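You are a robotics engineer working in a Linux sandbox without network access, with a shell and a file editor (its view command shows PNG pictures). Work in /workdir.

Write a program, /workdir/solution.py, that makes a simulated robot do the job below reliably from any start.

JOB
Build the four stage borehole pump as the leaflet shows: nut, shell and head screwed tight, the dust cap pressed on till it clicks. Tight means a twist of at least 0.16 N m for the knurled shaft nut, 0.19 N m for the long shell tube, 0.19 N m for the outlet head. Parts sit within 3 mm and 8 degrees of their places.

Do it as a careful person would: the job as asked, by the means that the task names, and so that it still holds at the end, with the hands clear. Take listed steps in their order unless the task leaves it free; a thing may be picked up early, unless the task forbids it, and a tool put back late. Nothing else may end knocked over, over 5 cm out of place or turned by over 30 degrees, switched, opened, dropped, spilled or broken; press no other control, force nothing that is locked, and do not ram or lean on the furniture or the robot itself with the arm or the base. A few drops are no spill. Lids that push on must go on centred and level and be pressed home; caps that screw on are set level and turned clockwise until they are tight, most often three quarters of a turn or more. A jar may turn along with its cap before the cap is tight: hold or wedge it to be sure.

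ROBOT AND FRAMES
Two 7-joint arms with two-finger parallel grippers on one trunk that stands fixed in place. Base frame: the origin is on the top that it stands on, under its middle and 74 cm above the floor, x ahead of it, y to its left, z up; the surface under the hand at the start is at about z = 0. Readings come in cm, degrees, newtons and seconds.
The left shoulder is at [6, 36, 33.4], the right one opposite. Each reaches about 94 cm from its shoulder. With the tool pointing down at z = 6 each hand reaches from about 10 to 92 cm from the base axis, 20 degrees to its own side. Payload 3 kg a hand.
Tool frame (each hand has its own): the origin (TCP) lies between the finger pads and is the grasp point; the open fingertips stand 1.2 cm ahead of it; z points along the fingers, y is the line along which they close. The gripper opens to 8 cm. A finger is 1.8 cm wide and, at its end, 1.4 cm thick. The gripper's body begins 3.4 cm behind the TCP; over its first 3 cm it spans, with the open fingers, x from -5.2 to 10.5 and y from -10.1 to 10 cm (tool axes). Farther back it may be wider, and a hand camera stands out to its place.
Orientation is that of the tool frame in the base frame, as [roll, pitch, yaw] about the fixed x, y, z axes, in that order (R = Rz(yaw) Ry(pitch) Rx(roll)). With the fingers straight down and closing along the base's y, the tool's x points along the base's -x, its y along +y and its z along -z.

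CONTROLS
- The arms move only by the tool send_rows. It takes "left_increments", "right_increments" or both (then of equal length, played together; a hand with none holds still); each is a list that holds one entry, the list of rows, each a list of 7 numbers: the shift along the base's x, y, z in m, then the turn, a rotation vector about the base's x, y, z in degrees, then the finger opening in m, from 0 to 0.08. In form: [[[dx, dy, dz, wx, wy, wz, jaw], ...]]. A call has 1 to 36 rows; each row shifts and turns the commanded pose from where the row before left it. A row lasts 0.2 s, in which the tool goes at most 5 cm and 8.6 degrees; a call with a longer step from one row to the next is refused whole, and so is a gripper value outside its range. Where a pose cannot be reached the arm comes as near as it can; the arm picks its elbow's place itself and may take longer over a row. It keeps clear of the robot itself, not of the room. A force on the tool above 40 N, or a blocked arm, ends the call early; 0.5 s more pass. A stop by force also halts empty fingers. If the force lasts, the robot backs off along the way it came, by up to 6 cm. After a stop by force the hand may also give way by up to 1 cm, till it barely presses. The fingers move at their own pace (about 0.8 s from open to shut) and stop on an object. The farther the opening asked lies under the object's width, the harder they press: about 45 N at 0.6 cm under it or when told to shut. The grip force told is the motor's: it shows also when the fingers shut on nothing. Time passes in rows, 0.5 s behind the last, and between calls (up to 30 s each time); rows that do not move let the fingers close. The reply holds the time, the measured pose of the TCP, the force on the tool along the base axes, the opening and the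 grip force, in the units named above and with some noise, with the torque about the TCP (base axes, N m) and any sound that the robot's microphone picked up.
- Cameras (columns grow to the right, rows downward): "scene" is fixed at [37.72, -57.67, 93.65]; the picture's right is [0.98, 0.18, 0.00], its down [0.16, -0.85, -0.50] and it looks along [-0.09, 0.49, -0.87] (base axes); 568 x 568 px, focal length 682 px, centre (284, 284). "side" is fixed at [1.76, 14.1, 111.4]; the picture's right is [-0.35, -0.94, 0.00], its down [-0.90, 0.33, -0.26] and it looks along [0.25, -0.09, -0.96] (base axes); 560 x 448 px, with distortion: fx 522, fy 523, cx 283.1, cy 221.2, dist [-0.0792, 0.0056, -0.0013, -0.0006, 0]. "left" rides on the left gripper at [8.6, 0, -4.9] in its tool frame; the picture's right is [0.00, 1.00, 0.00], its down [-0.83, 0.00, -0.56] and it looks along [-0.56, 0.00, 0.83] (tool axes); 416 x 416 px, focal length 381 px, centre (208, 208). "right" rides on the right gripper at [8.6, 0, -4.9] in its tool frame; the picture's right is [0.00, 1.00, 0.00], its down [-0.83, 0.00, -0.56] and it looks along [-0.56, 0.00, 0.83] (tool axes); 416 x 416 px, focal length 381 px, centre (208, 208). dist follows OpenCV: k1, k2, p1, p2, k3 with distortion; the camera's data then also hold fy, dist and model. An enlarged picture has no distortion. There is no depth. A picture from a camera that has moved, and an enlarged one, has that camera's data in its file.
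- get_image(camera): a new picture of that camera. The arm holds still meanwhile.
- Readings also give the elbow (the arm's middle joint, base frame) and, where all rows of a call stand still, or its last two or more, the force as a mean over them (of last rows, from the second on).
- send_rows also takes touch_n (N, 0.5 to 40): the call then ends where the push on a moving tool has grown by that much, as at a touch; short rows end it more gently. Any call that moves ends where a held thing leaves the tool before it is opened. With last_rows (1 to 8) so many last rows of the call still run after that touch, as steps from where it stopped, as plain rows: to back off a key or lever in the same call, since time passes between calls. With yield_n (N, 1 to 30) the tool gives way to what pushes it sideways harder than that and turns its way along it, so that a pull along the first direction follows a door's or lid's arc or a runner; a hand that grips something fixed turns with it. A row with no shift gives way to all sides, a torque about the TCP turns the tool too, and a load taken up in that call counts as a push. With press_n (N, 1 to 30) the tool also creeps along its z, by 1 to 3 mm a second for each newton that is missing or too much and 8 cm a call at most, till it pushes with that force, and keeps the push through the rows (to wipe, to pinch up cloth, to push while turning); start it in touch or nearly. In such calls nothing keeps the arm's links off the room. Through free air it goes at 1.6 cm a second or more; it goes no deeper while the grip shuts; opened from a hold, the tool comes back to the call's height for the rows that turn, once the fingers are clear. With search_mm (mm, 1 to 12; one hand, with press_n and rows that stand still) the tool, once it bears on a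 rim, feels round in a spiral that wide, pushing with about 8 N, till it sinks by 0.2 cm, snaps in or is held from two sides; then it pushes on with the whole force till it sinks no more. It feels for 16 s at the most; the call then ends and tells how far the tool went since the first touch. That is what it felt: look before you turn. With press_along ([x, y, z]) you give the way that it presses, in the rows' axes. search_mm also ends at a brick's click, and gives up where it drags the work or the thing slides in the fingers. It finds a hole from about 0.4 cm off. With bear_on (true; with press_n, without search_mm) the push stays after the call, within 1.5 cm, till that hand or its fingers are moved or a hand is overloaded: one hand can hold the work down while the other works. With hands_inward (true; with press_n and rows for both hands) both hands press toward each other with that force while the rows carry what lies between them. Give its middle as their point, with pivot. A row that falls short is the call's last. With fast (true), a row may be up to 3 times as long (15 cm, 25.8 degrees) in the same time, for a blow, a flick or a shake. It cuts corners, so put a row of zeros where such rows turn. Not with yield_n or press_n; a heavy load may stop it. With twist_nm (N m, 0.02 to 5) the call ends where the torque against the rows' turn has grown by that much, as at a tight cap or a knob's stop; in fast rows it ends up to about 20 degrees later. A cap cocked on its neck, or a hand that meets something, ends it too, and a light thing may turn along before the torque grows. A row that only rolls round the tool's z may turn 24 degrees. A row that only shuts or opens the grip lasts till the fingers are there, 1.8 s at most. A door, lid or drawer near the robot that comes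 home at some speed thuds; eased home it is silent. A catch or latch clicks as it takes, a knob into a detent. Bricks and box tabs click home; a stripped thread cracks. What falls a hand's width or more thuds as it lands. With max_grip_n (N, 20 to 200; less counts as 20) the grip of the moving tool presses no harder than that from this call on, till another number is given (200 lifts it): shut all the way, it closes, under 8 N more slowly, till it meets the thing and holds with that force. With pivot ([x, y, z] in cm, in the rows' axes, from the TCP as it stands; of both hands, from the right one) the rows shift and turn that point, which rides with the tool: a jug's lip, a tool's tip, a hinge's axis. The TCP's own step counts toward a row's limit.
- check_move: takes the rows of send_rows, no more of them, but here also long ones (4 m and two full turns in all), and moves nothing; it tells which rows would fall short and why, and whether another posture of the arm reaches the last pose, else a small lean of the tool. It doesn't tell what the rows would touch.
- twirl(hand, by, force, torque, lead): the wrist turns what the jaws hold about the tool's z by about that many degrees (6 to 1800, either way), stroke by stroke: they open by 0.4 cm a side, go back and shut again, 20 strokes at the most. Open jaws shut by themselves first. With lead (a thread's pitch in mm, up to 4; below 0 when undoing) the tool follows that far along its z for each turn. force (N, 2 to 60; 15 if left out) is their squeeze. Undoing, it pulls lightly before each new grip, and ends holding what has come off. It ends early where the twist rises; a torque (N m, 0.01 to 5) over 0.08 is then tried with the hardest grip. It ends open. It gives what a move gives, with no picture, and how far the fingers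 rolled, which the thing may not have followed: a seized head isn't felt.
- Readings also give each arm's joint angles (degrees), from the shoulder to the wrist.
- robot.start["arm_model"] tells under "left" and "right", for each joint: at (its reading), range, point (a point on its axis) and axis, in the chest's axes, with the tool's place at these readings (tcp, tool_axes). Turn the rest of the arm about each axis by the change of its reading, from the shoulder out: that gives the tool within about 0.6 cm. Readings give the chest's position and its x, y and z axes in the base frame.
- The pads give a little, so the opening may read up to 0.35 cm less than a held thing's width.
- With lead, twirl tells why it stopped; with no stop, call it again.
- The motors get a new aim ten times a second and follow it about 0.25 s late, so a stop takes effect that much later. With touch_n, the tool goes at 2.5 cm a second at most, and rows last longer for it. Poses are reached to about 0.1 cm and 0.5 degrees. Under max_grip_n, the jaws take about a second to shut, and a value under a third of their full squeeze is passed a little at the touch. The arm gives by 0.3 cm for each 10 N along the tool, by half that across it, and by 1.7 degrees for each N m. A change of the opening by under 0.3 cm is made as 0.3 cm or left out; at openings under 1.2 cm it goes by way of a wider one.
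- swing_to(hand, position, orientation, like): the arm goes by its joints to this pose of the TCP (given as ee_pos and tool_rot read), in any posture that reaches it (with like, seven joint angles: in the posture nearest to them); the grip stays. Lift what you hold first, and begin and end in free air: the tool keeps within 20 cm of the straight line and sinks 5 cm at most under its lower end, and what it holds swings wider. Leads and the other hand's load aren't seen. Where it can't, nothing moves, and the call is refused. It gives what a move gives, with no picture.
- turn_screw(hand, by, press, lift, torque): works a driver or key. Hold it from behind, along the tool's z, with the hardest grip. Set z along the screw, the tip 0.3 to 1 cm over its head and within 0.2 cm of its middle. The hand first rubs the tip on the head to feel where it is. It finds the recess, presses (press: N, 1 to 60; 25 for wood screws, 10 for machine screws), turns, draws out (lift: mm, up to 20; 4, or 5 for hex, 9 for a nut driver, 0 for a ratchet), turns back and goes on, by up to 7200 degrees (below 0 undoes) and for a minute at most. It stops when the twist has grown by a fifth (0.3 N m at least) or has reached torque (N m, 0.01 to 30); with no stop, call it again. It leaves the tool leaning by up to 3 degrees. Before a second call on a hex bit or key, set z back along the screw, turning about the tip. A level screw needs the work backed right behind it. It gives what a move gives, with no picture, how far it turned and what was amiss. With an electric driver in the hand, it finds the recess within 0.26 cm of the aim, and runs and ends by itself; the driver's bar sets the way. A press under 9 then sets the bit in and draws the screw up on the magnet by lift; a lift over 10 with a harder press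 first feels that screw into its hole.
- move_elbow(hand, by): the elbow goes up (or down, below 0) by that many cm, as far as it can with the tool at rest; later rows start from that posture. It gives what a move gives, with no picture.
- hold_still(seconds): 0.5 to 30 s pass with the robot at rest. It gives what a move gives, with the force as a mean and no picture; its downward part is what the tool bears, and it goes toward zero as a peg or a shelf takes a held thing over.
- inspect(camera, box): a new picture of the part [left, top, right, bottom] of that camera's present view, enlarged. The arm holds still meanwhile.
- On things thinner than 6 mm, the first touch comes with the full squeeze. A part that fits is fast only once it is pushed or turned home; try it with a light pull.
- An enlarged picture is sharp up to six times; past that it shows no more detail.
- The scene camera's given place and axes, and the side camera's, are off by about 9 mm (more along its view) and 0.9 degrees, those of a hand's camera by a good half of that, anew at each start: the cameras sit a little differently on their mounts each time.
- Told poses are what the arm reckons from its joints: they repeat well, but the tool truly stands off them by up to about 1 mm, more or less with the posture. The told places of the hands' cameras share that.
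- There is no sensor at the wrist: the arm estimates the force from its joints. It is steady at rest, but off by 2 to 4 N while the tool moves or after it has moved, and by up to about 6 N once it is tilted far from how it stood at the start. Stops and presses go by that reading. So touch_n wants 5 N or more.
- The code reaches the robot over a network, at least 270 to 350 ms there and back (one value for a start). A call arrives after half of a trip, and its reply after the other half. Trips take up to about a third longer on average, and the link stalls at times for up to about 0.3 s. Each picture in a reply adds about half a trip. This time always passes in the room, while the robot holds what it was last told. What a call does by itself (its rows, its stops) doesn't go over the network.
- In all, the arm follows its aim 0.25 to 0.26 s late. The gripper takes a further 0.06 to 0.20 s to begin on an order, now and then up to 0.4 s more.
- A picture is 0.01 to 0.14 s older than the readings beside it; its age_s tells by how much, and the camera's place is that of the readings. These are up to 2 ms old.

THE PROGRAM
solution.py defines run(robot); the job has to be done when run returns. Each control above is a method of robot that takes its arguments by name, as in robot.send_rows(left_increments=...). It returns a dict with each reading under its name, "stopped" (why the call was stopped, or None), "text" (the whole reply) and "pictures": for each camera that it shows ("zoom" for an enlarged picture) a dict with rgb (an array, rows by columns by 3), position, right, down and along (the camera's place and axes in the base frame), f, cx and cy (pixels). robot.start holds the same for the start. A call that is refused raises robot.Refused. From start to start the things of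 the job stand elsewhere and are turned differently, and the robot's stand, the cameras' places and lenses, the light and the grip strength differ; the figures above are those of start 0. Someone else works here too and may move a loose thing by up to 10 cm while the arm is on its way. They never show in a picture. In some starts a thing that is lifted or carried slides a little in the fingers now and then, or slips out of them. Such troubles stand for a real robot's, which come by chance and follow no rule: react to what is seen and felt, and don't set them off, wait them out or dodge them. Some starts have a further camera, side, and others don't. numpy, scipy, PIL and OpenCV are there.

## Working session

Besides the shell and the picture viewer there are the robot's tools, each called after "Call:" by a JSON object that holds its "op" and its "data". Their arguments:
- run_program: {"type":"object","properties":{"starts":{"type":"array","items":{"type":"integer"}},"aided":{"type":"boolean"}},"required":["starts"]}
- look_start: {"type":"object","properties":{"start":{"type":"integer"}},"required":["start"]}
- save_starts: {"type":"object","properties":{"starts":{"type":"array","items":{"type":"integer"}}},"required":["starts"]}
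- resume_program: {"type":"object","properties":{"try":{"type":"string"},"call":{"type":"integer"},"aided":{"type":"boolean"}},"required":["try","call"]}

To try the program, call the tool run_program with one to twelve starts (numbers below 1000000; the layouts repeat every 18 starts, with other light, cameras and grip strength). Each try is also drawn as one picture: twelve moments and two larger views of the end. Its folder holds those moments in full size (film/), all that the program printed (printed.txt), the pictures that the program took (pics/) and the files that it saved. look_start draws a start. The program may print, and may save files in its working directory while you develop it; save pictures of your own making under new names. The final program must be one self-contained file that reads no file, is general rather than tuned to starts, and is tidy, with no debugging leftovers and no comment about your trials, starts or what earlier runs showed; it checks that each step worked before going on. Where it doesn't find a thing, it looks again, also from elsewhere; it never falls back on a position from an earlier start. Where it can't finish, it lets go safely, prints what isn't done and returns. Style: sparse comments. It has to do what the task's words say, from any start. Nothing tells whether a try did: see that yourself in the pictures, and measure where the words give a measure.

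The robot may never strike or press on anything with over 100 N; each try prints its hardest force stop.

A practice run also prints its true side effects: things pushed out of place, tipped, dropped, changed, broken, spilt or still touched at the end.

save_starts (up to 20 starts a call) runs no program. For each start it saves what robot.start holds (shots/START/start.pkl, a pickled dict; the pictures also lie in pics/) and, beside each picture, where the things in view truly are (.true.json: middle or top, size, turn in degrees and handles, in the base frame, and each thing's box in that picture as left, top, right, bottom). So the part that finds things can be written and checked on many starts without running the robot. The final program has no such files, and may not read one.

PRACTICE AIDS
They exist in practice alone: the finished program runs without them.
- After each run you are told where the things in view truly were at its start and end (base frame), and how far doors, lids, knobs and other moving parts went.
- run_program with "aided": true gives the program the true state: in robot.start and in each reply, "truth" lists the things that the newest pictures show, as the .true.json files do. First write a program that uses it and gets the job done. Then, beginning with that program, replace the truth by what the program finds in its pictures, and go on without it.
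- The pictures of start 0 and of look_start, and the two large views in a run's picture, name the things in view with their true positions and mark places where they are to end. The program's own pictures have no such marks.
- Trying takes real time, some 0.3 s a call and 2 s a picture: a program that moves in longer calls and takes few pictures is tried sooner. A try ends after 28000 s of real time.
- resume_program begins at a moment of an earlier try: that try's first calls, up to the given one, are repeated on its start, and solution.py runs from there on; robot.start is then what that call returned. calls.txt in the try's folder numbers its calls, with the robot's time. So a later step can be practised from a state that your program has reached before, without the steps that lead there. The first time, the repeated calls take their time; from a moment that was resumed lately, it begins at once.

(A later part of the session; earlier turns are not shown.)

View /tmp/ends.png

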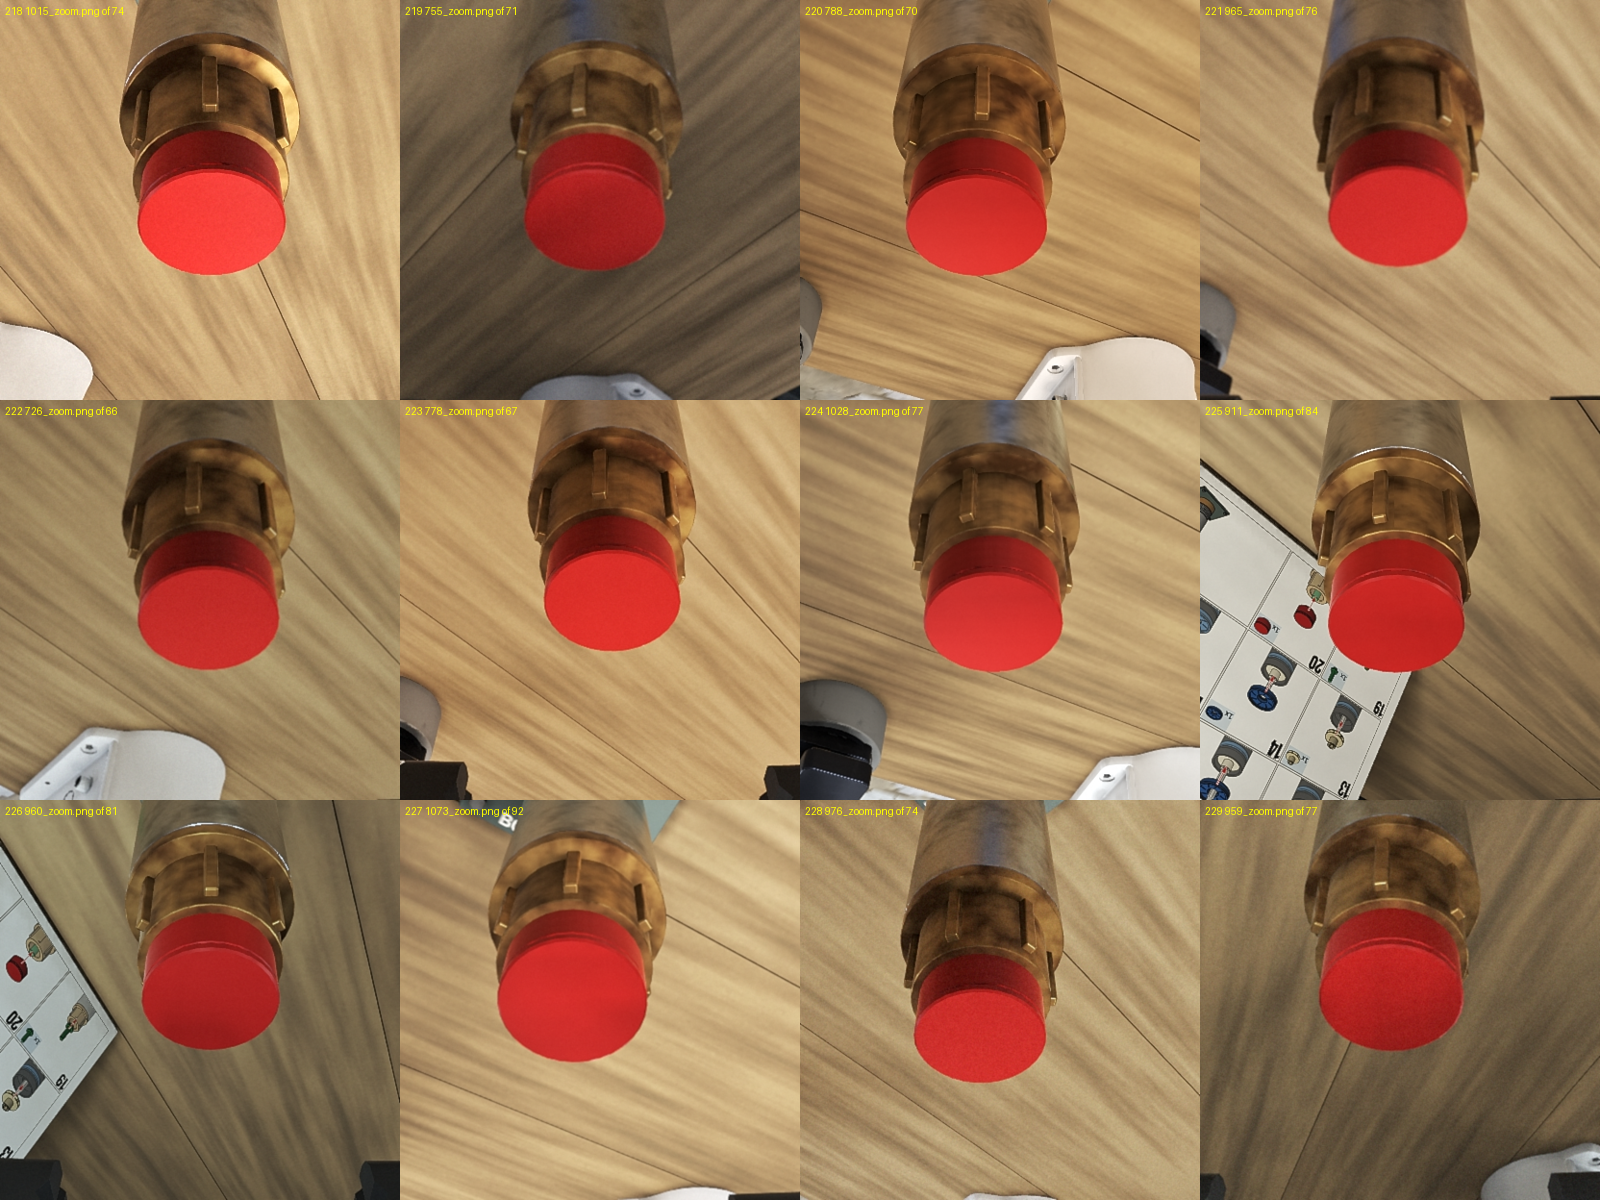

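```bash
cd /workdir && cmp solution.py runs/058_start218/solution.py && sed -n 1,560p solution.py
```

```text
"""Builds the four stage borehole pump. Lengths in cm, angles in degrees, base frame."""
import functools
import heapq
import itertools
from collections import Counter, namedtuple

import cv2
import numpy as np
from scipy import ndimage
from scipy.optimize import linear_sum_assignment
from scipy.spatial.transform import Rotation

HANDS = ('left', 'right')
UP = np.array([0.0, 0.0, 1.0])


class Trouble(Exception):
    """A step did not work."""


def unit(v):
    return v / np.maximum(np.linalg.norm(v, axis=-1, keepdims=True), 1e-12)


def dot(a, b):
    return (a * b).sum(-1)


def wrap(angle, period=360.0):
    return (angle + period / 2) % period - period / 2


def turn(rotvec):
    return Rotation.from_rotvec(np.array(rotvec, float), degrees=True).as_matrix()


def rotvec(R):
    return Rotation.from_matrix(R).as_rotvec(degrees=True)


def heading(yaw):
    return np.array([np.cos(np.radians(yaw)), np.sin(np.radians(yaw)), 0.0])


def downward(yaw, lean=0.0):
    """Fingers down, the camera looking towards yaw; a positive lean lifts the camera."""
    return turn([0, 0, yaw]) @ turn([0, lean, 0]) @ np.diag([-1.0, 1.0, -1.0])


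def tipped(R, axis, onto):
    """R turned the shortest way till its axis points along onto."""
    axis = dot(R, axis[..., None, :])
    return turn(unit(np.cross(axis, onto)) * np.degrees(np.arccos(np.clip(dot(axis, onto), -1, 1)))[..., None]) @ R


def yaw_of(R):
    return np.degrees(np.arctan2(-R[0, 1], R[1, 1]))


# ---------------------------------------------------------------- arms and obstacles

JOINT_AXES = np.array([[0, 0, 1], [0, 1, 0], [0, 0, 1], [0, 1, 0], [1, 0, 0], [0, 1, 0], [0, 0, -1]], float)
JOINT_STEPS = np.array([[0, 0, 0], [0, 0, 0], [0, 0, 31.6], [8.25, 0, 0], [38.4, 0, 8.25], [0, 0, 0], [8.8, 0, 0]])
SQUARE = np.array([0, 0, 0, 90, 0, 90, 0.0])
WRIST_TO_TCP, STRAIGHT_ELBOW, WRIST_ROLL = 20.7, 26.8, 88
# Balls that cover the links in the square posture: link, offset from its joint, radius. One arm mirrors the other.
LINK_BALLS = np.array([
    [0, 0, -7, 0, 6], [0, 0, -2, -1, 6.3], [0, 0, -3, -7, 6], [0, 0, 0, -13, 6],
    [1, 0, 7, 0, 6], [1, 0, 2, 1, 6.3], [1, 0, 3, 7, 6], [1, 0, 0, 13, 6], [1, 0, 0, 18, 6],
    [2, 0, 0, -9, 6], [2, 4, 2, -4, 5.8], [2, 8, 5.5, 0, 5.6], [3, 0, -5.5, 0, 5.6], [3, 0, 0, 0, 5.8],
    [3, 4, -2, 4.5, 5.8], [3, 9.5, 0, 8, 6], [4, -23, 0, 0, 6], [4, -18, 4, 0, 5.2], [4, -13, 8, 0, 4.2],
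    [4, -7, 9, 0, 4.2], [4, 0, 7.5, 0, 5.4], [5, 0, 0, 0, 5.6], [5, 4.5, 0, 0, 5.4], [5, 8.8, 0, 4.5, 5.4],
    [5, 8.8, 0, -1, 5], [6, 0, 0, -6.5, 5]])
HAND_BALLS = np.array(
    [[0, y, z, 2.3] for y in np.linspace(-8.2, 8.2, 7) for z in (-5.3, -8.8)]
    + [[0, -7, -12.8, 2.6], [0, 7, -12.8, 2.6], [-3.5, 0, -5.9, 2.25], [9.4, 0, -6.0, 2.2], [6.8, 0, -7.5, 1.2],
       [4.4, 0, -8.6, 1.4]])


def hand_balls(opening, load=None):
    """Balls in the tool frame that cover the hand, its fingers and what it holds."""
    fingers = [[x, side * (opening / 2 + y), z, r] for side in (-1, 1)
               for x, y, z, r in ((-0.3, 0.7, 0.45, 0.8), (0.3, 0.7, 0.45, 0.8), (0, 1.1, -0.9, 1.2), (0, 1.6, -2.4, 1.3))]
    return np.vstack([HAND_BALLS, fingers] + ([load] if load is not None else []))


def ball_gaps(a, b):
    """Least gap between the balls a (..., n, 4) and b (m, 4), for each ball of a."""
    squares = dot(a[..., :3], a[..., :3])[..., None] + dot(b[:, :3], b[:, :3]) - 2 * a[..., :3] @ b[:, :3].T
    return (np.sqrt(np.maximum(squares, 0)) - b[:, 3]).min(-1) - a[..., 3]


def box_gaps(balls, low, high):
    outside = np.maximum(np.subtract(low, balls[..., :3]), balls[..., :3] - high)
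    return np.linalg.norm(np.maximum(outside, 0), axis=-1) + np.minimum(outside.max(-1), 0) - balls[..., 3]


def post_gaps(balls, posts):
    """Least gap to upright cylinders (x, y, radius, top)."""
    posts = np.asarray(posts, float)
    side = np.hypot(balls[..., 0, None] - posts[:, 0], balls[..., 1, None] - posts[:, 1]) - posts[:, 2]
    over = balls[..., 2, None] - posts[:, 3]
    gaps = np.hypot(np.maximum(side, 0), np.maximum(over, 0)) + np.minimum(np.maximum(side, over), 0)
    return gaps.min(-1) - balls[..., 3]


def placed(balls, p, R):
    """Tool frame balls at tool poses p (..., 3), R (..., 3, 3)."""
    centres = p[..., None, :] + balls[:, :3] @ np.swapaxes(R, -1, -2)
    return np.concatenate([centres, np.broadcast_to(balls[:, 3:], centres.shape[:-1] + (1,))], -1)


class Arm:
    def __init__(self, start, hand):
        model = start['arm_model'][hand]
        self.shoulder = np.add(model['point'][0], start['chest position'])
        self.low, self.high = np.array(model['range']).T
        mirror = np.sign(model['axis'][0][2])
        self.signs = np.array([mirror, 1, mirror, 1, mirror, 1, mirror])
        self.offsets = LINK_BALLS[:, None, 1:4] * [1, mirror, 1]

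    def frames(self, q):
        angles = np.radians(np.asarray(q) * self.signs - SQUARE)
        R = np.broadcast_to(np.eye(3), angles.shape[:-1] + (3, 3))
        p = self.shoulder
        points, turns = [], []
        for i, axis in enumerate(JOINT_AXES):
            K = np.cross(np.eye(3), axis)
            a = angles[..., i, None, None]
            p = p + R @ JOINT_STEPS[i]
            R = R @ (np.eye(3) + np.sin(a) * K + (1 - np.cos(a)) * (K @ K))
            points.append(p)
            turns.append(R)
        return np.stack(points, -2), np.stack(turns, -3)

    def shape(self, q):
        """The tool's place and axes and the links' balls."""
        points, turns = self.frames(q)
        link = LINK_BALLS[:, 0].astype(int)
        centres = points[..., link, :] + dot(turns[..., link, :, :], self.offsets)
        balls = np.concatenate([centres, np.broadcast_to(LINK_BALLS[:, 4:], centres.shape[:-1] + (1,))], -1)
        R = turns[..., 6, :, :] * [-1, 1, -1]
        return points[..., 6, :] + WRIST_TO_TCP * R[..., 2], R, balls

    def slack(self, q):
        return np.minimum(q - self.low, self.high - q).min(-1)

    def postures(self, p, R, step=4.0):
        """The postures that reach a pose without flipping the wrist, sampled along the last joint."""
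        q7 = np.radians(np.tile(np.arange(-210, 210, step), 2))[:, None]
        branch = np.repeat([1, -1], len(q7) // 2)
        offset = -np.cos(q7) * R[:, 0] + np.sin(q7) * R[:, 1]
        axis6 = np.sin(q7) * R[:, 0] + np.cos(q7) * R[:, 1]
        wrist = p - WRIST_TO_TCP * R[:, 2] - 8.8 * offset - self.shoulder
        upper, fore = np.hypot(31.6, 8.25), np.hypot(38.4, 8.25)
        with np.errstate(invalid='ignore'):
            q4 = np.arccos((dot(wrist, wrist) - upper ** 2 - fore ** 2) / (2 * upper * fore))
            q4 += np.arctan2(8.25, 31.6) + np.arctan2(8.25, 38.4)
            c, s = np.cos(q4)[:, None], np.sin(q4)[:, None]
            along, across = 38.4 + 31.6 * c + 8.25 * s, 8.25 + 31.6 * s - 8.25 * c
            a, b = dot(wrist, offset), wrist @ R[:, 2]
            phi = np.arctan2(b, a) + branch * np.arccos(along[:, 0] / np.hypot(a, b))
            f = np.cos(phi)[:, None] * offset + np.sin(phi)[:, None] * R[:, 2]
            n = (wrist - along * f) / across
            u, m = c * f + s * n, s * f - c * n
            q1, q2 = np.arctan2(u[:, 1], u[:, 0]), np.arccos(u[:, 2])
        axis2 = np.stack([-np.sin(q1), np.cos(q1), 0 * q1], -1)
        axis4 = np.cross(u, m)
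        q3 = np.arctan2(dot(np.cross(axis2, axis4), u), dot(axis2, axis4))
        q5 = np.arctan2(dot(np.cross(axis4, axis6), f), dot(axis4, axis6))
        q = np.degrees(np.stack([q1, q2, q3, q4, q5, np.pi / 2 - phi, q7[:, 0]], -1))
        q = np.vstack([q, q * [1, -1, 1, 1, 1, 1, 1] + [180, 0, 180, 0, 0, 0, 0]])
        q[:, :6] = wrap(q[:, :6])
        q *= self.signs
        return q[(self.slack(q) > 3) & (np.abs(q[:, 4]) < WRIST_ROLL)]

    def nudged(self, q, p, R):
        """Postures moved with the least joint motion towards tool poses, and by how much they missed these before."""
        points, turns = self.frames(q)
        tool = turns[..., 6, :, :] * [-1, 1, -1]
        tcp = points[..., 6, :] + WRIST_TO_TCP * tool[..., 2]
        axes = dot(turns, JOINT_AXES[:, None]) * self.signs[:, None]
        J = np.concatenate([np.cross(axes, tcp[..., None, :] - points), 30 * axes], -1)
        miss = np.concatenate([p - tcp, 30 * np.radians(rotvec(R @ np.swapaxes(tool, -1, -2)))], -1)
        step = J @ np.linalg.solve(np.swapaxes(J, -1, -2) @ J + 0.3 * np.eye(6), miss[..., None])
        return q + np.degrees(step[..., 0]), np.linalg.norm(miss, axis=-1)

    def levelled(self, q):
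        """A run of postures with the tool's tilt passing evenly from the first to the last, as a swing may keep it."""
        p, R, _ = self.shape(q)
        R = tipped(R, unit(np.linspace(R[0, 2], R[-1, 2], len(q))), UP)
        for _ in range(3):
            q, _ = self.nudged(q, p, R)
        return q

    def follow(self, q, p, R, step=2.0):
        """Postures on a straight way of the tool, with the least joint motion; None if out of reach."""
        p0, R0, _ = self.shape(q)
        swing = rotvec(R @ R0.T)
        count = int(max(np.linalg.norm(p - p0) / step, np.linalg.norm(swing) / (4 * step))) + 1
        way, roll = [np.array(q, float)], max(WRIST_ROLL, abs(q[4])) + 4
        for t in np.linspace(0, 1, count + 1)[1:]:
            q = way[-1]
            for _ in range(4):
                q, miss = self.nudged(q, p0 + t * (p - p0), turn(t * swing) @ R0)
                if miss < 0.5:
                    break
            if miss > 0.5 or self.slack(q) < 1.5 or q[3] < STRAIGHT_ELBOW + 4 or abs(q[4]) > roll:
                return None
            way.append(q)
        return np.array(way)


LEAFLET_SLOPE, LEAFLET_HEIGHT = np.radians(64), 29


class Room:
    """What the arms have to keep clear of."""

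    def __init__(self, arms):
        self.arms = arms
        self.wall_y = arms['left'].shoulder[1] + 14
        self.wall_x = 72.0
        self.leaflet = (50.0, -35.0, 45.0)
        self.plate = (25, -15, 0), (55, 25, 1.2)
        self.pump = [(40, 4, 15, 20)]
        self.bolts, self.things = [], []
        self.feet = [(arm.shoulder[0], arm.shoulder[1], r, top) for arm in arms.values() for r, top in ((7.4, 6), (6.3, 16))]
        self.feet.append((0, 0, 5.3, 8))
        self.bracket, self.blocks = ((-11, -2.8, 8.5), (7.5, 2.8, 11)), []
        for arm in arms.values():
            x, y, _ = arm.shoulder
            self.blocks += [((x - 16, y - 9.6, 0), (x + 1, y + 9.6, 2.5)), ((x - 14, y - 7.5, 0), (x, y + 7.5, 11))]
        self.mast = np.array([[-1.5 - 0.18 * z, 0, 9 + z, 3.4] for z in range(0, 90, 4)])

    def admit(self, balls):
        """The walls lie beyond what the robot takes up."""
        self.wall_x, self.wall_y = np.maximum((balls[:, :2] + balls[:, 3:]).max(0) + 2, (self.wall_x, self.wall_y))

    def settle(self, base, yaw):
        """The leaflet leans behind the pump, and the walls lie beyond it."""
        x, y, _ = base
        half = 5.55 * np.abs(heading(yaw)).sum()
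        self.wall_x, self.wall_y = max(self.wall_x, x + 36), max(self.wall_y, y + 57)
        self.leaflet = (x + 14.5, y - 22, y + 22)
        self.plate = (x - half, y - half, 0), (x + half, y + half, 0.55)
        self.bolts = [(*(base + 6.2 * heading(yaw + a))[:2], 0.5, 1.0) for a in range(45, 360, 90)]
        self.pump = [(x, y, 2.85, 7), (x, y, 0.55, SHAFT_TOP)]

    def shows(self, picture, thing):
        """Whether a thing lies where parts can, with nothing known between it and the camera."""
        ray = np.linspace(np.r_[thing.middle(), 0], np.r_[picture.p, 0], 40)[:-8]
        gaps = np.minimum.reduce([self.fixed_gaps(ray), self.stand_gaps(ray), ball_gaps(ray, picture.arms) + 1])
        return ray[0, 0] > -6 and ray[0, 1] > -62 and gaps.min() > 0

    def off_plate(self, thing):
        return box_gaps(np.r_[thing.middle()[:2], 0, 0], *self.plate)

    def fixed_gaps(self, balls):
        x, y, z, r = np.moveaxis(balls, -1, 0)
        foot, y0, y1 = self.leaflet
        slope = (foot - x) * np.sin(LEAFLET_SLOPE) + z * np.cos(LEAFLET_SLOPE)
        beside = np.maximum(y0 - y, y - y1)
        face = np.maximum(slope, z - LEAFLET_HEIGHT)
        leaflet = np.hypot(np.maximum(face, 0), np.maximum(beside, 0)) + np.minimum(np.maximum(face, beside), 0)
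        gaps = np.minimum.reduce([leaflet, self.wall_y - y, self.wall_x - x, x + 27]) - r
        return np.minimum.reduce([gaps, box_gaps(balls, *self.plate), box_gaps(balls, *self.bracket),
                                  post_gaps(balls, self.pump + self.bolts)])

    def stand_gaps(self, balls):
        return np.minimum.reduce([post_gaps(balls, self.feet), ball_gaps(balls, self.mast)]
                                 + [box_gaps(balls, *block) for block in self.blocks])

    def loose_gaps(self, balls, skip=None):
        posts = [post for thing in self.things if thing is not skip for post in thing.posts()]
        gaps = np.full(balls.shape[:-1], 8.0)
        low = balls[..., 2] - balls[..., 3] < 14
        if posts and low.any():
            gaps[low] = post_gaps(balls[low], posts)
        return gaps

    def hand_gap(self, balls, skip=None):
        """Clearance of a placed hand; its body has to stay well off the robot's stand, its fingers may come near to the bench."""
        body = np.arange(balls.shape[-2]) < len(HAND_BALLS)
        return np.minimum.reduce([self.fixed_gaps(balls), self.loose_gaps(balls, skip), self.stand_gaps(balls) - 2.3 * body,
                                  balls[..., 2] - balls[..., 3] + 0.3 * ~body]).min(-1)

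    def gap(self, hand, q, tool, other, skip=None):
        """Clearance of the postures q (n, 7), with more asked of the links than of the hand; and that to the other arm."""
        p, R, links = self.arms[hand].shape(q)
        held = placed(tool, p, R)
        free = links[:, 4:]
        around = np.minimum.reduce([self.fixed_gaps(free[:, 3:]).min(-1), self.stand_gaps(free[:, 3:]).min(-1) - 1,
                                    self.loose_gaps(free, skip).min(-1), (free[..., 2] - free[..., 3]).min(-1)])
        around = np.minimum(around, (self.wall_y - links[:, 7:, 1] - links[:, 7:, 3]).min(-1))
        front = np.concatenate([links[:, 19:], held], 1)
        own = np.linalg.norm(front[:, :, None, :3] - links[:, None, :9, :3], axis=-1)
        own = (own - front[:, :, None, 3] - links[:, None, :9, 3]).min((1, 2))
        fore = np.linalg.norm(held[:, :, None, :3] - links[:, None, 16:21, :3], axis=-1)
        fore = (fore - held[:, :, None, 3] - links[:, None, 16:21, 3]).min((1, 2))
        apart = ball_gaps(np.concatenate([links, held], 1), other).min(-1)
        return np.minimum.reduce([self.hand_gap(held, skip), around - 1, own - 0.5, fore + 1, apart - 5]), apart


# ---------------------------------------------------------------- fitting shapes to pictures

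CAMERA_AT = np.array([8.6, 0.0, -4.9])
CAMERA_AXES = turn([0, -34.2, 0]) @ np.array([[0, -1, 0], [1, 0, 0], [0, 0, 1.0]])
CAMERA_F, CAMERA_MIDDLE = 380.6, 208.0


class Shape:
    """A turned part: closed outlines of (radius, height) and straight edges; at the radius core it is hexagonal."""
    CELL = 0.02

    def __init__(self, *outlines, lines=(), core=0.0):
        self.outlines = [np.array(outline, float) for outline in outlines]
        self.lines = np.array(lines, float).reshape(-1, 2, 3)
        corners = np.vstack(self.outlines)
        self.radius, self.height = corners.max(0)
        self.corners = corners
        self.rims = np.unique(corners[(corners[:, 0] > 0) & (corners[:, 0] != core)].round(3), axis=0)
        pairs = np.vstack([np.hstack([o, np.roll(o, -1, 0)]) for o in self.outlines])
        pairs = pairs[(pairs[:, 0] > 0) & (pairs[:, 0] != core)]
        self.walls = pairs[(pairs[:, 0] == pairs[:, 2]) & (pairs[:, 3] > pairs[:, 1] + 0.25)]
        mask = np.zeros((int(self.height / self.CELL) + 5, 2 * int(self.radius / self.CELL) + 5), np.uint8)
        self.axis = mask.shape[1] // 2
        for outline, side in itertools.product(self.outlines, (1, -1)):
            cv2.fillPoly(mask, [np.round(outline * [side, 1] / self.CELL + [self.axis, 1]).astype(np.int32)], 1)
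        self.solid = cv2.erode(mask, np.ones((3, 3), np.uint8)) > 0
        cells = (np.argwhere(self.solid) - [1, self.axis]) * self.CELL
        self.body = np.array([r * heading(137.5 * i) + z * UP for i, (z, r) in enumerate(cells[::len(cells) // 150 + 1])])

    def sag(self, R):
        """How far under the middle the lowest point lies, with the axis along the z of R."""
        r, z = self.corners.T
        return (r * np.hypot(R[0, 2], R[1, 2]) + (self.height / 2 - z) * R[2, 2]).max()

    def blocks(self, points, eye):
        """Tells which points the part hides from eye, all in the part's frame."""
        reach = np.r_[np.arange(0.05, 1, 0.05), np.arange(1, 6, 0.1), np.arange(6, 36, 0.2)]
        ray = points[:, None] + reach[:, None] * unit(eye - points)[:, None]
        column = np.round(np.hypot(ray[..., 0], ray[..., 1]) / self.CELL).astype(int) + self.axis
        row = np.round(ray[..., 2] / self.CELL).astype(int) + 1
        rows, columns = self.solid.shape
        return self.solid[np.clip(row, 0, rows - 1), np.minimum(column, columns - 1)].any(1)

    def edges(self, eye, spacing=0.2):
        """Points and directions of the edges that show from eye, all in the part's frame."""
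        points, ways = [], []
        for r, z in self.rims:
            a = np.linspace(0, 2 * np.pi, max(16, int(2 * np.pi * r / spacing)), endpoint=False)
            points.append(np.stack([r * np.cos(a), r * np.sin(a), z + 0 * a], -1))
            ways.append(np.stack([-np.sin(a), np.cos(a), 0 * a], -1))
        lines = list(self.lines)
        away, bearing = np.hypot(eye[0], eye[1]), np.degrees(np.arctan2(eye[1], eye[0]))
        for r, low, _, high in self.walls[self.walls[:, 0] < 0.8 * away]:
            for side in (1, -1):
                foot = r * heading(bearing + side * np.degrees(np.arccos(r / away)))
                lines.append((foot + low * UP, foot + high * UP))
        for a, b in lines:
            count = int(np.linalg.norm(b - a) / spacing) + 1
            points.append(a + (np.arange(count)[:, None] + 0.5) / count * (b - a))
            ways.append(np.tile(unit(b - a), (count, 1)))
        points, ways = np.vstack(points), np.vstack(ways)
        shown = ~self.blocks(points, eye)
        return points[shown], ways[shown]


class Picture:
    """A hand camera's picture; mount is the camera's turn and shift against its told place."""

    def __init__(self, data, mount, width):
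        self.rgb, self.width = data['rgb'], width
        self.tone = cv2.GaussianBlur(self.rgb.astype(np.float32), (0, 0), 0.9) + 25
        self.f, self.centre = data['f'], np.array([data['cx'], data['cy']]) - 0.5
        axes = np.column_stack([data['right'], data['down'], data['along']])
        self.told = np.array(data['position'], float), Rotation.from_matrix(axes).as_matrix()
        self.p, self.R = self.mounted(mount)
        R = self.told[1] @ CAMERA_AXES.T
        self.tool = self.told[0] - R @ CAMERA_AT, R

    def mounted(self, mount):
        p, R = self.told
        return p + R @ mount[3:], R @ turn(mount[:3])

    def pixels(self, seen):
        return self.centre + self.f * seen[..., :2] / np.maximum(seen[..., 2:], 1e-3)

    def project(self, points):
        return self.pixels((points - self.p) @ self.R)

    def ground(self, pixel, z):
        flat = (np.asarray(pixel, float) - self.centre) / self.f
        ray = np.concatenate([flat, np.ones_like(flat[..., :1])], -1) @ self.R.T
        return self.p + ray * (z - self.p[2]) / ray[..., 2:]

    def inside(self, pixels, border=3):
        return ((pixels > border) & (pixels < np.array(self.rgb.shape[1::-1]) - 1 - border)).all(-1)

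    def behind_fingers(self, seen):
        p, R = self.tool
        ray = seen @ self.R.T @ R
        share = np.minimum(np.arange(5, 13, 0.25)[:, None] / np.linalg.norm(ray, axis=1), 1)
        x, y, z = np.moveaxis((self.p - p) @ R + share[..., None] * ray, -1, 0)
        out = np.abs(y) - self.width / 2
        return ((np.abs(x) < 1.05) & (out > -0.1) & (out < 2.1 - 0.35 * z) & (z < 1.35)).any(0)

    def relative(self, p, R, mount=None):
        """A thing's pose in the camera's frame."""
        at, axes = (self.p, self.R) if mount is None else self.mounted(mount)
        return (p - at) @ axes, axes.T @ R

    def sample(self, pixels, image=None):
        flat = pixels.reshape(len(pixels), -1, 2).astype(np.float32)
        values = cv2.remap(self.tone if image is None else image, flat, None, cv2.INTER_LINEAR, borderMode=cv2.BORDER_REPLICATE)
        return values.reshape(*pixels.shape[:-1], -1)

    def contrast(self, pixels, normals, offsets):
        """How clearly, from 0 to 1, an edge crosses each normal at each offset, and how steep it is."""
        along = normals[:, ::-1] * [1, -1]
        line = pixels[:, None] + offsets[:, None] * normals[:, None]

        def band(shift):
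            return sum(self.sample(line + shift * normals[:, None] + t * along[:, None]) for t in (-2, 0, 2)) / 3

        one, other = band(1), band(-1)
        aside = np.linalg.norm(np.log(self.sample(line + 2 * along[:, None]) / self.sample(line - 2 * along[:, None])), axis=-1)
        across = np.maximum(np.linalg.norm(np.log(one / other), axis=-1) - aside / 2, 0)
        return across ** 2 / (across ** 2 + 0.12 ** 2), np.linalg.norm(one - other, axis=-1)


class Sight:
    """The edges of a shape in one picture; place(x) is its pose in the camera's frame, covers are (shape, p, R) around it."""

    def __init__(self, picture, shape, place, covers=()):
        self.picture, self.shape, self.place, self.covers = picture, shape, place, covers

    def lay_out(self, x):
        p, R = self.place(x)
        self.scale = self.picture.f / np.linalg.norm(p + R[:, 2] * self.shape.height / 2)
        points, ways = self.shape.edges(-p @ R, max(0.12, 7 / self.scale))
        seen = p + points @ R.T
        pixels = self.picture.pixels(seen)
        keep = self.picture.inside(pixels) & (seen[:, 2] > 1)
        keep &= ~self.picture.behind_fingers(seen)
        for shape, p, R in self.covers:
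            p, R = self.picture.relative(p, R)
            keep[keep] = ~shape.blocks((seen[keep] - p) @ R, -p @ R)
        self.points, self.ways = points[keep], ways[keep]

    def pixels(self, x, lead=0.0):
        p, R = self.place(x)
        return self.picture.pixels(p + (self.points + lead * self.ways) @ R.T)

    def match(self, x, reach):
        """Looks across each edge, about reach cm to either side, for where the picture has it."""
        self.at = self.pixels(x)
        self.normals = unit(self.pixels(x, 0.01) - self.at)[:, ::-1] * [1, -1]
        self.spread = max(reach * self.scale, 1.0)
        self.offset = self.weight = self.support = np.zeros(0)
        if len(self.at):
            offsets = np.arange(-int(2.5 * self.spread) - 1, int(2.5 * self.spread) + 2, 1.0)
            clear, raw = self.picture.contrast(self.at, self.normals, offsets)
            left, middle, right = raw[:, :-2], raw[:, 1:-1], raw[:, 2:]
            peak = offsets[1:-1] + np.clip((right - left) / (2 * np.maximum(2 * middle - left - right, 1e-6)), -0.5, 0.5)
            odds = clear[:, 1:-1] * (middle >= left) * (middle > right) * np.exp(-0.5 * (peak / self.spread) ** 2)
            self.support = odds.max(1)
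            self.offset = (odds ** 2 * peak).sum(1) / ((odds ** 2).sum(1) + 1e-9)
            self.weight = np.sqrt(self.support / (self.support + 0.3))

    def misses(self, x):
        return self.weight * (dot(self.pixels(x) - self.at, self.normals) - self.offset) / (1.5 * self.spread)


def fit(sights, x, leeway, reaches=(0.2, 0.12, 0.07, 0.04, 0.025, 0.02), prior=None):
    """Moves x till the edges match; returns it with the share of the edges that the pictures bear out."""
    x, leeway = np.array(x, float), np.array(leeway, float)
    prior = x.copy() if prior is None else prior

    def misses(v):
        return np.concatenate([sight.misses(v) for sight in sights] + [(v - prior) / leeway])

    for reach in reaches:
        for sight in sights:
            sight.lay_out(x)
        for _ in range(3):
            for sight in sights:
                sight.match(x, reach)
            now = misses(x)
            J = np.column_stack([(misses(x + step) - now) / step.sum() for step in np.diag(leeway * 1e-3)])
            x -= np.linalg.lstsq(J, now, rcond=None)[0]
    support = np.concatenate([sight.support for sight in sights])
    return x, support.mean() if len(support) > 20 else 0.0


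# ---------------------------------------------------------------- the parts

def polygon(radius, z, sides=6, phase=0.0):
    corners = [radius * heading(phase + 360 * i / sides) + z * UP for i in range(sides + 1)]
    return list(zip(corners, corners[1:]))


def ring(inner, outer, low, high):
    return [(inner, low), (outer, low), (outer, high), (inner, high)]


def dish(bore, floor, top):
    return [(bore, 0), (2.0, 0), (2.03, 0.2), (2.46, 0.2), (2.46, top), (2.2, top), (2.1, top - 0.07), (2.1, floor), (bore, floor)]


SEAT, STAGE, HEX_TOP, SHAFT_TOP, TUBE_LENGTH = 6.8, 2.2, 15.87, 18.2, 13.4
BASE_OUTLINE = [(0, 0.7), (2.82, 0.7), (2.82, 2.97), (2.46, 2.97), (2.46, 6.92), (2.38, 7.0), (2.18, 7.0),
                (2.1, 6.92), (2.1, SEAT), (0, SEAT)]
SHAFT_OUTLINE = [(0, SEAT), (0.45, SEAT), (0.45, 15.95), (0.4, 16.03), (0.4, 18.04), (0.3, SHAFT_TOP), (0, SHAFT_TOP)]
PLATE = polygon(5.5 * 2 ** 0.5, 0.7, 4, 45)
SHAPES = {
    'sleeve': Shape(ring(2.52, 2.7, 0, 2.79)),
    'bowl': Shape(dish(1.0, 0.5, 1.6)),
    'impeller': Shape([(0.5, 0), (1.85, 0), (1.85, 0.6), (0.8, 0.6), (0.8, 1.7), (0.74, 1.8), (0.5, 1.8)],
                      lines=polygon(0.565, 1.8), core=0.5),
    'diffuser': Shape(dish(0.87, 0.75, 1.0)),
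    'bearing': Shape([(0.56, 0), (2.0, 0), (2.03, 0.2), (2.35, 0.2), (2.35, 0.51), (1.1, 0.51), (1.1, 1.4), (0.56, 1.4)]),
    'nut': Shape(ring(0.44, 1.23, 0, 1.2)),
    'tube': Shape(ring(2.53, 2.74, 0, TUBE_LENGTH)),
    'head': Shape([(0.88, 0), (2.48, 0), (2.48, 0.8), (2.74, 0.8), (2.74, 1.36), (2.1, 1.36), (2.1, 4.2), (1.46, 4.2), (1.35, 4.1),
                   (1.35, 1.4), (0.88, 1.4)]),
    'valve': Shape([(0, 0), (0.8, 0), (0.8, 0.6), (1.21, 0.6), (1.21, 0.92), (0.6, 0.92), (0.6, 4.19), (0, 4.19)]),
    'cap': Shape([(0, 0), (1.3, 0), (1.3, 0.5), (1.85, 0.5), (1.85, 2.07), (0, 2.07)]),
}
# The width between the pads, and how high over the part's foot the fingers end.
GRIPS = {'sleeve': (5.4, 1.4), 'bowl': (4.92, 0.35), 'impeller': (1.6, 0.75), 'diffuser': (4.92, 0.2), 'bearing': (2.2, 0.68),
         'nut': (2.46, 0.2), 'tube': (5.48, TUBE_LENGTH - 2.6), 'head': (4.5, 2.0), 'valve': (1.2, 3.1), 'cap': (3.7, 0.8)}
# The width and the height at which a part is taken that does not stand upright, and the tilts at which it may lie.
WAISTS = {'sleeve': (5.4, 1.4, 90), 'bowl': (4.92, 0.9, 90, 180), 'impeller': (3.7, 0.3, 90, 131, 180), 'nut': (2.46, 0.6, 90),
          'diffuser': (4.92, 0.6, 90, 180), 'bearing': (4.7, 0.35, 144, 180), 'tube': (5.48, TUBE_LENGTH - 1.4, 90),
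          'head': (5.48, 1.1, 103, 180), 'valve': (1.2, 2.9, 100), 'cap': (3.7, 1.3, 90, 180)}


def hexagon(phase):
    top = polygon(0.52, HEX_TOP, phase=phase)
    return top + [(a, a * [1, 1, 0] + SEAT * UP) for a, _ in top]


def pump_shape(parts=(), phase=None):
    """The base with the parts (kind, height) that are on it."""
    outlines = [outline + [0, z] for kind, z in parts for outline in SHAPES[kind].outlines]
    return Shape(BASE_OUTLINE, SHAFT_OUTLINE, *outlines, lines=PLATE + ([] if phase is None else hexagon(phase)), core=0.45)


class Thing:
    """A part; p is the middle of its foot, the z of R its axis. While it is held, both are in the tool frame."""

    def __init__(self, kind, p, R=np.eye(3)):
        self.kind, self.shape, self.p, self.R = kind, SHAPES[kind], np.array(p, float), R
        self.either_way = kind in ('tube', 'sleeve', 'nut')
        self.studied, self.floor = False, 0.0

    def middle(self):
        return self.p + self.R[:, 2] * self.shape.height / 2
```

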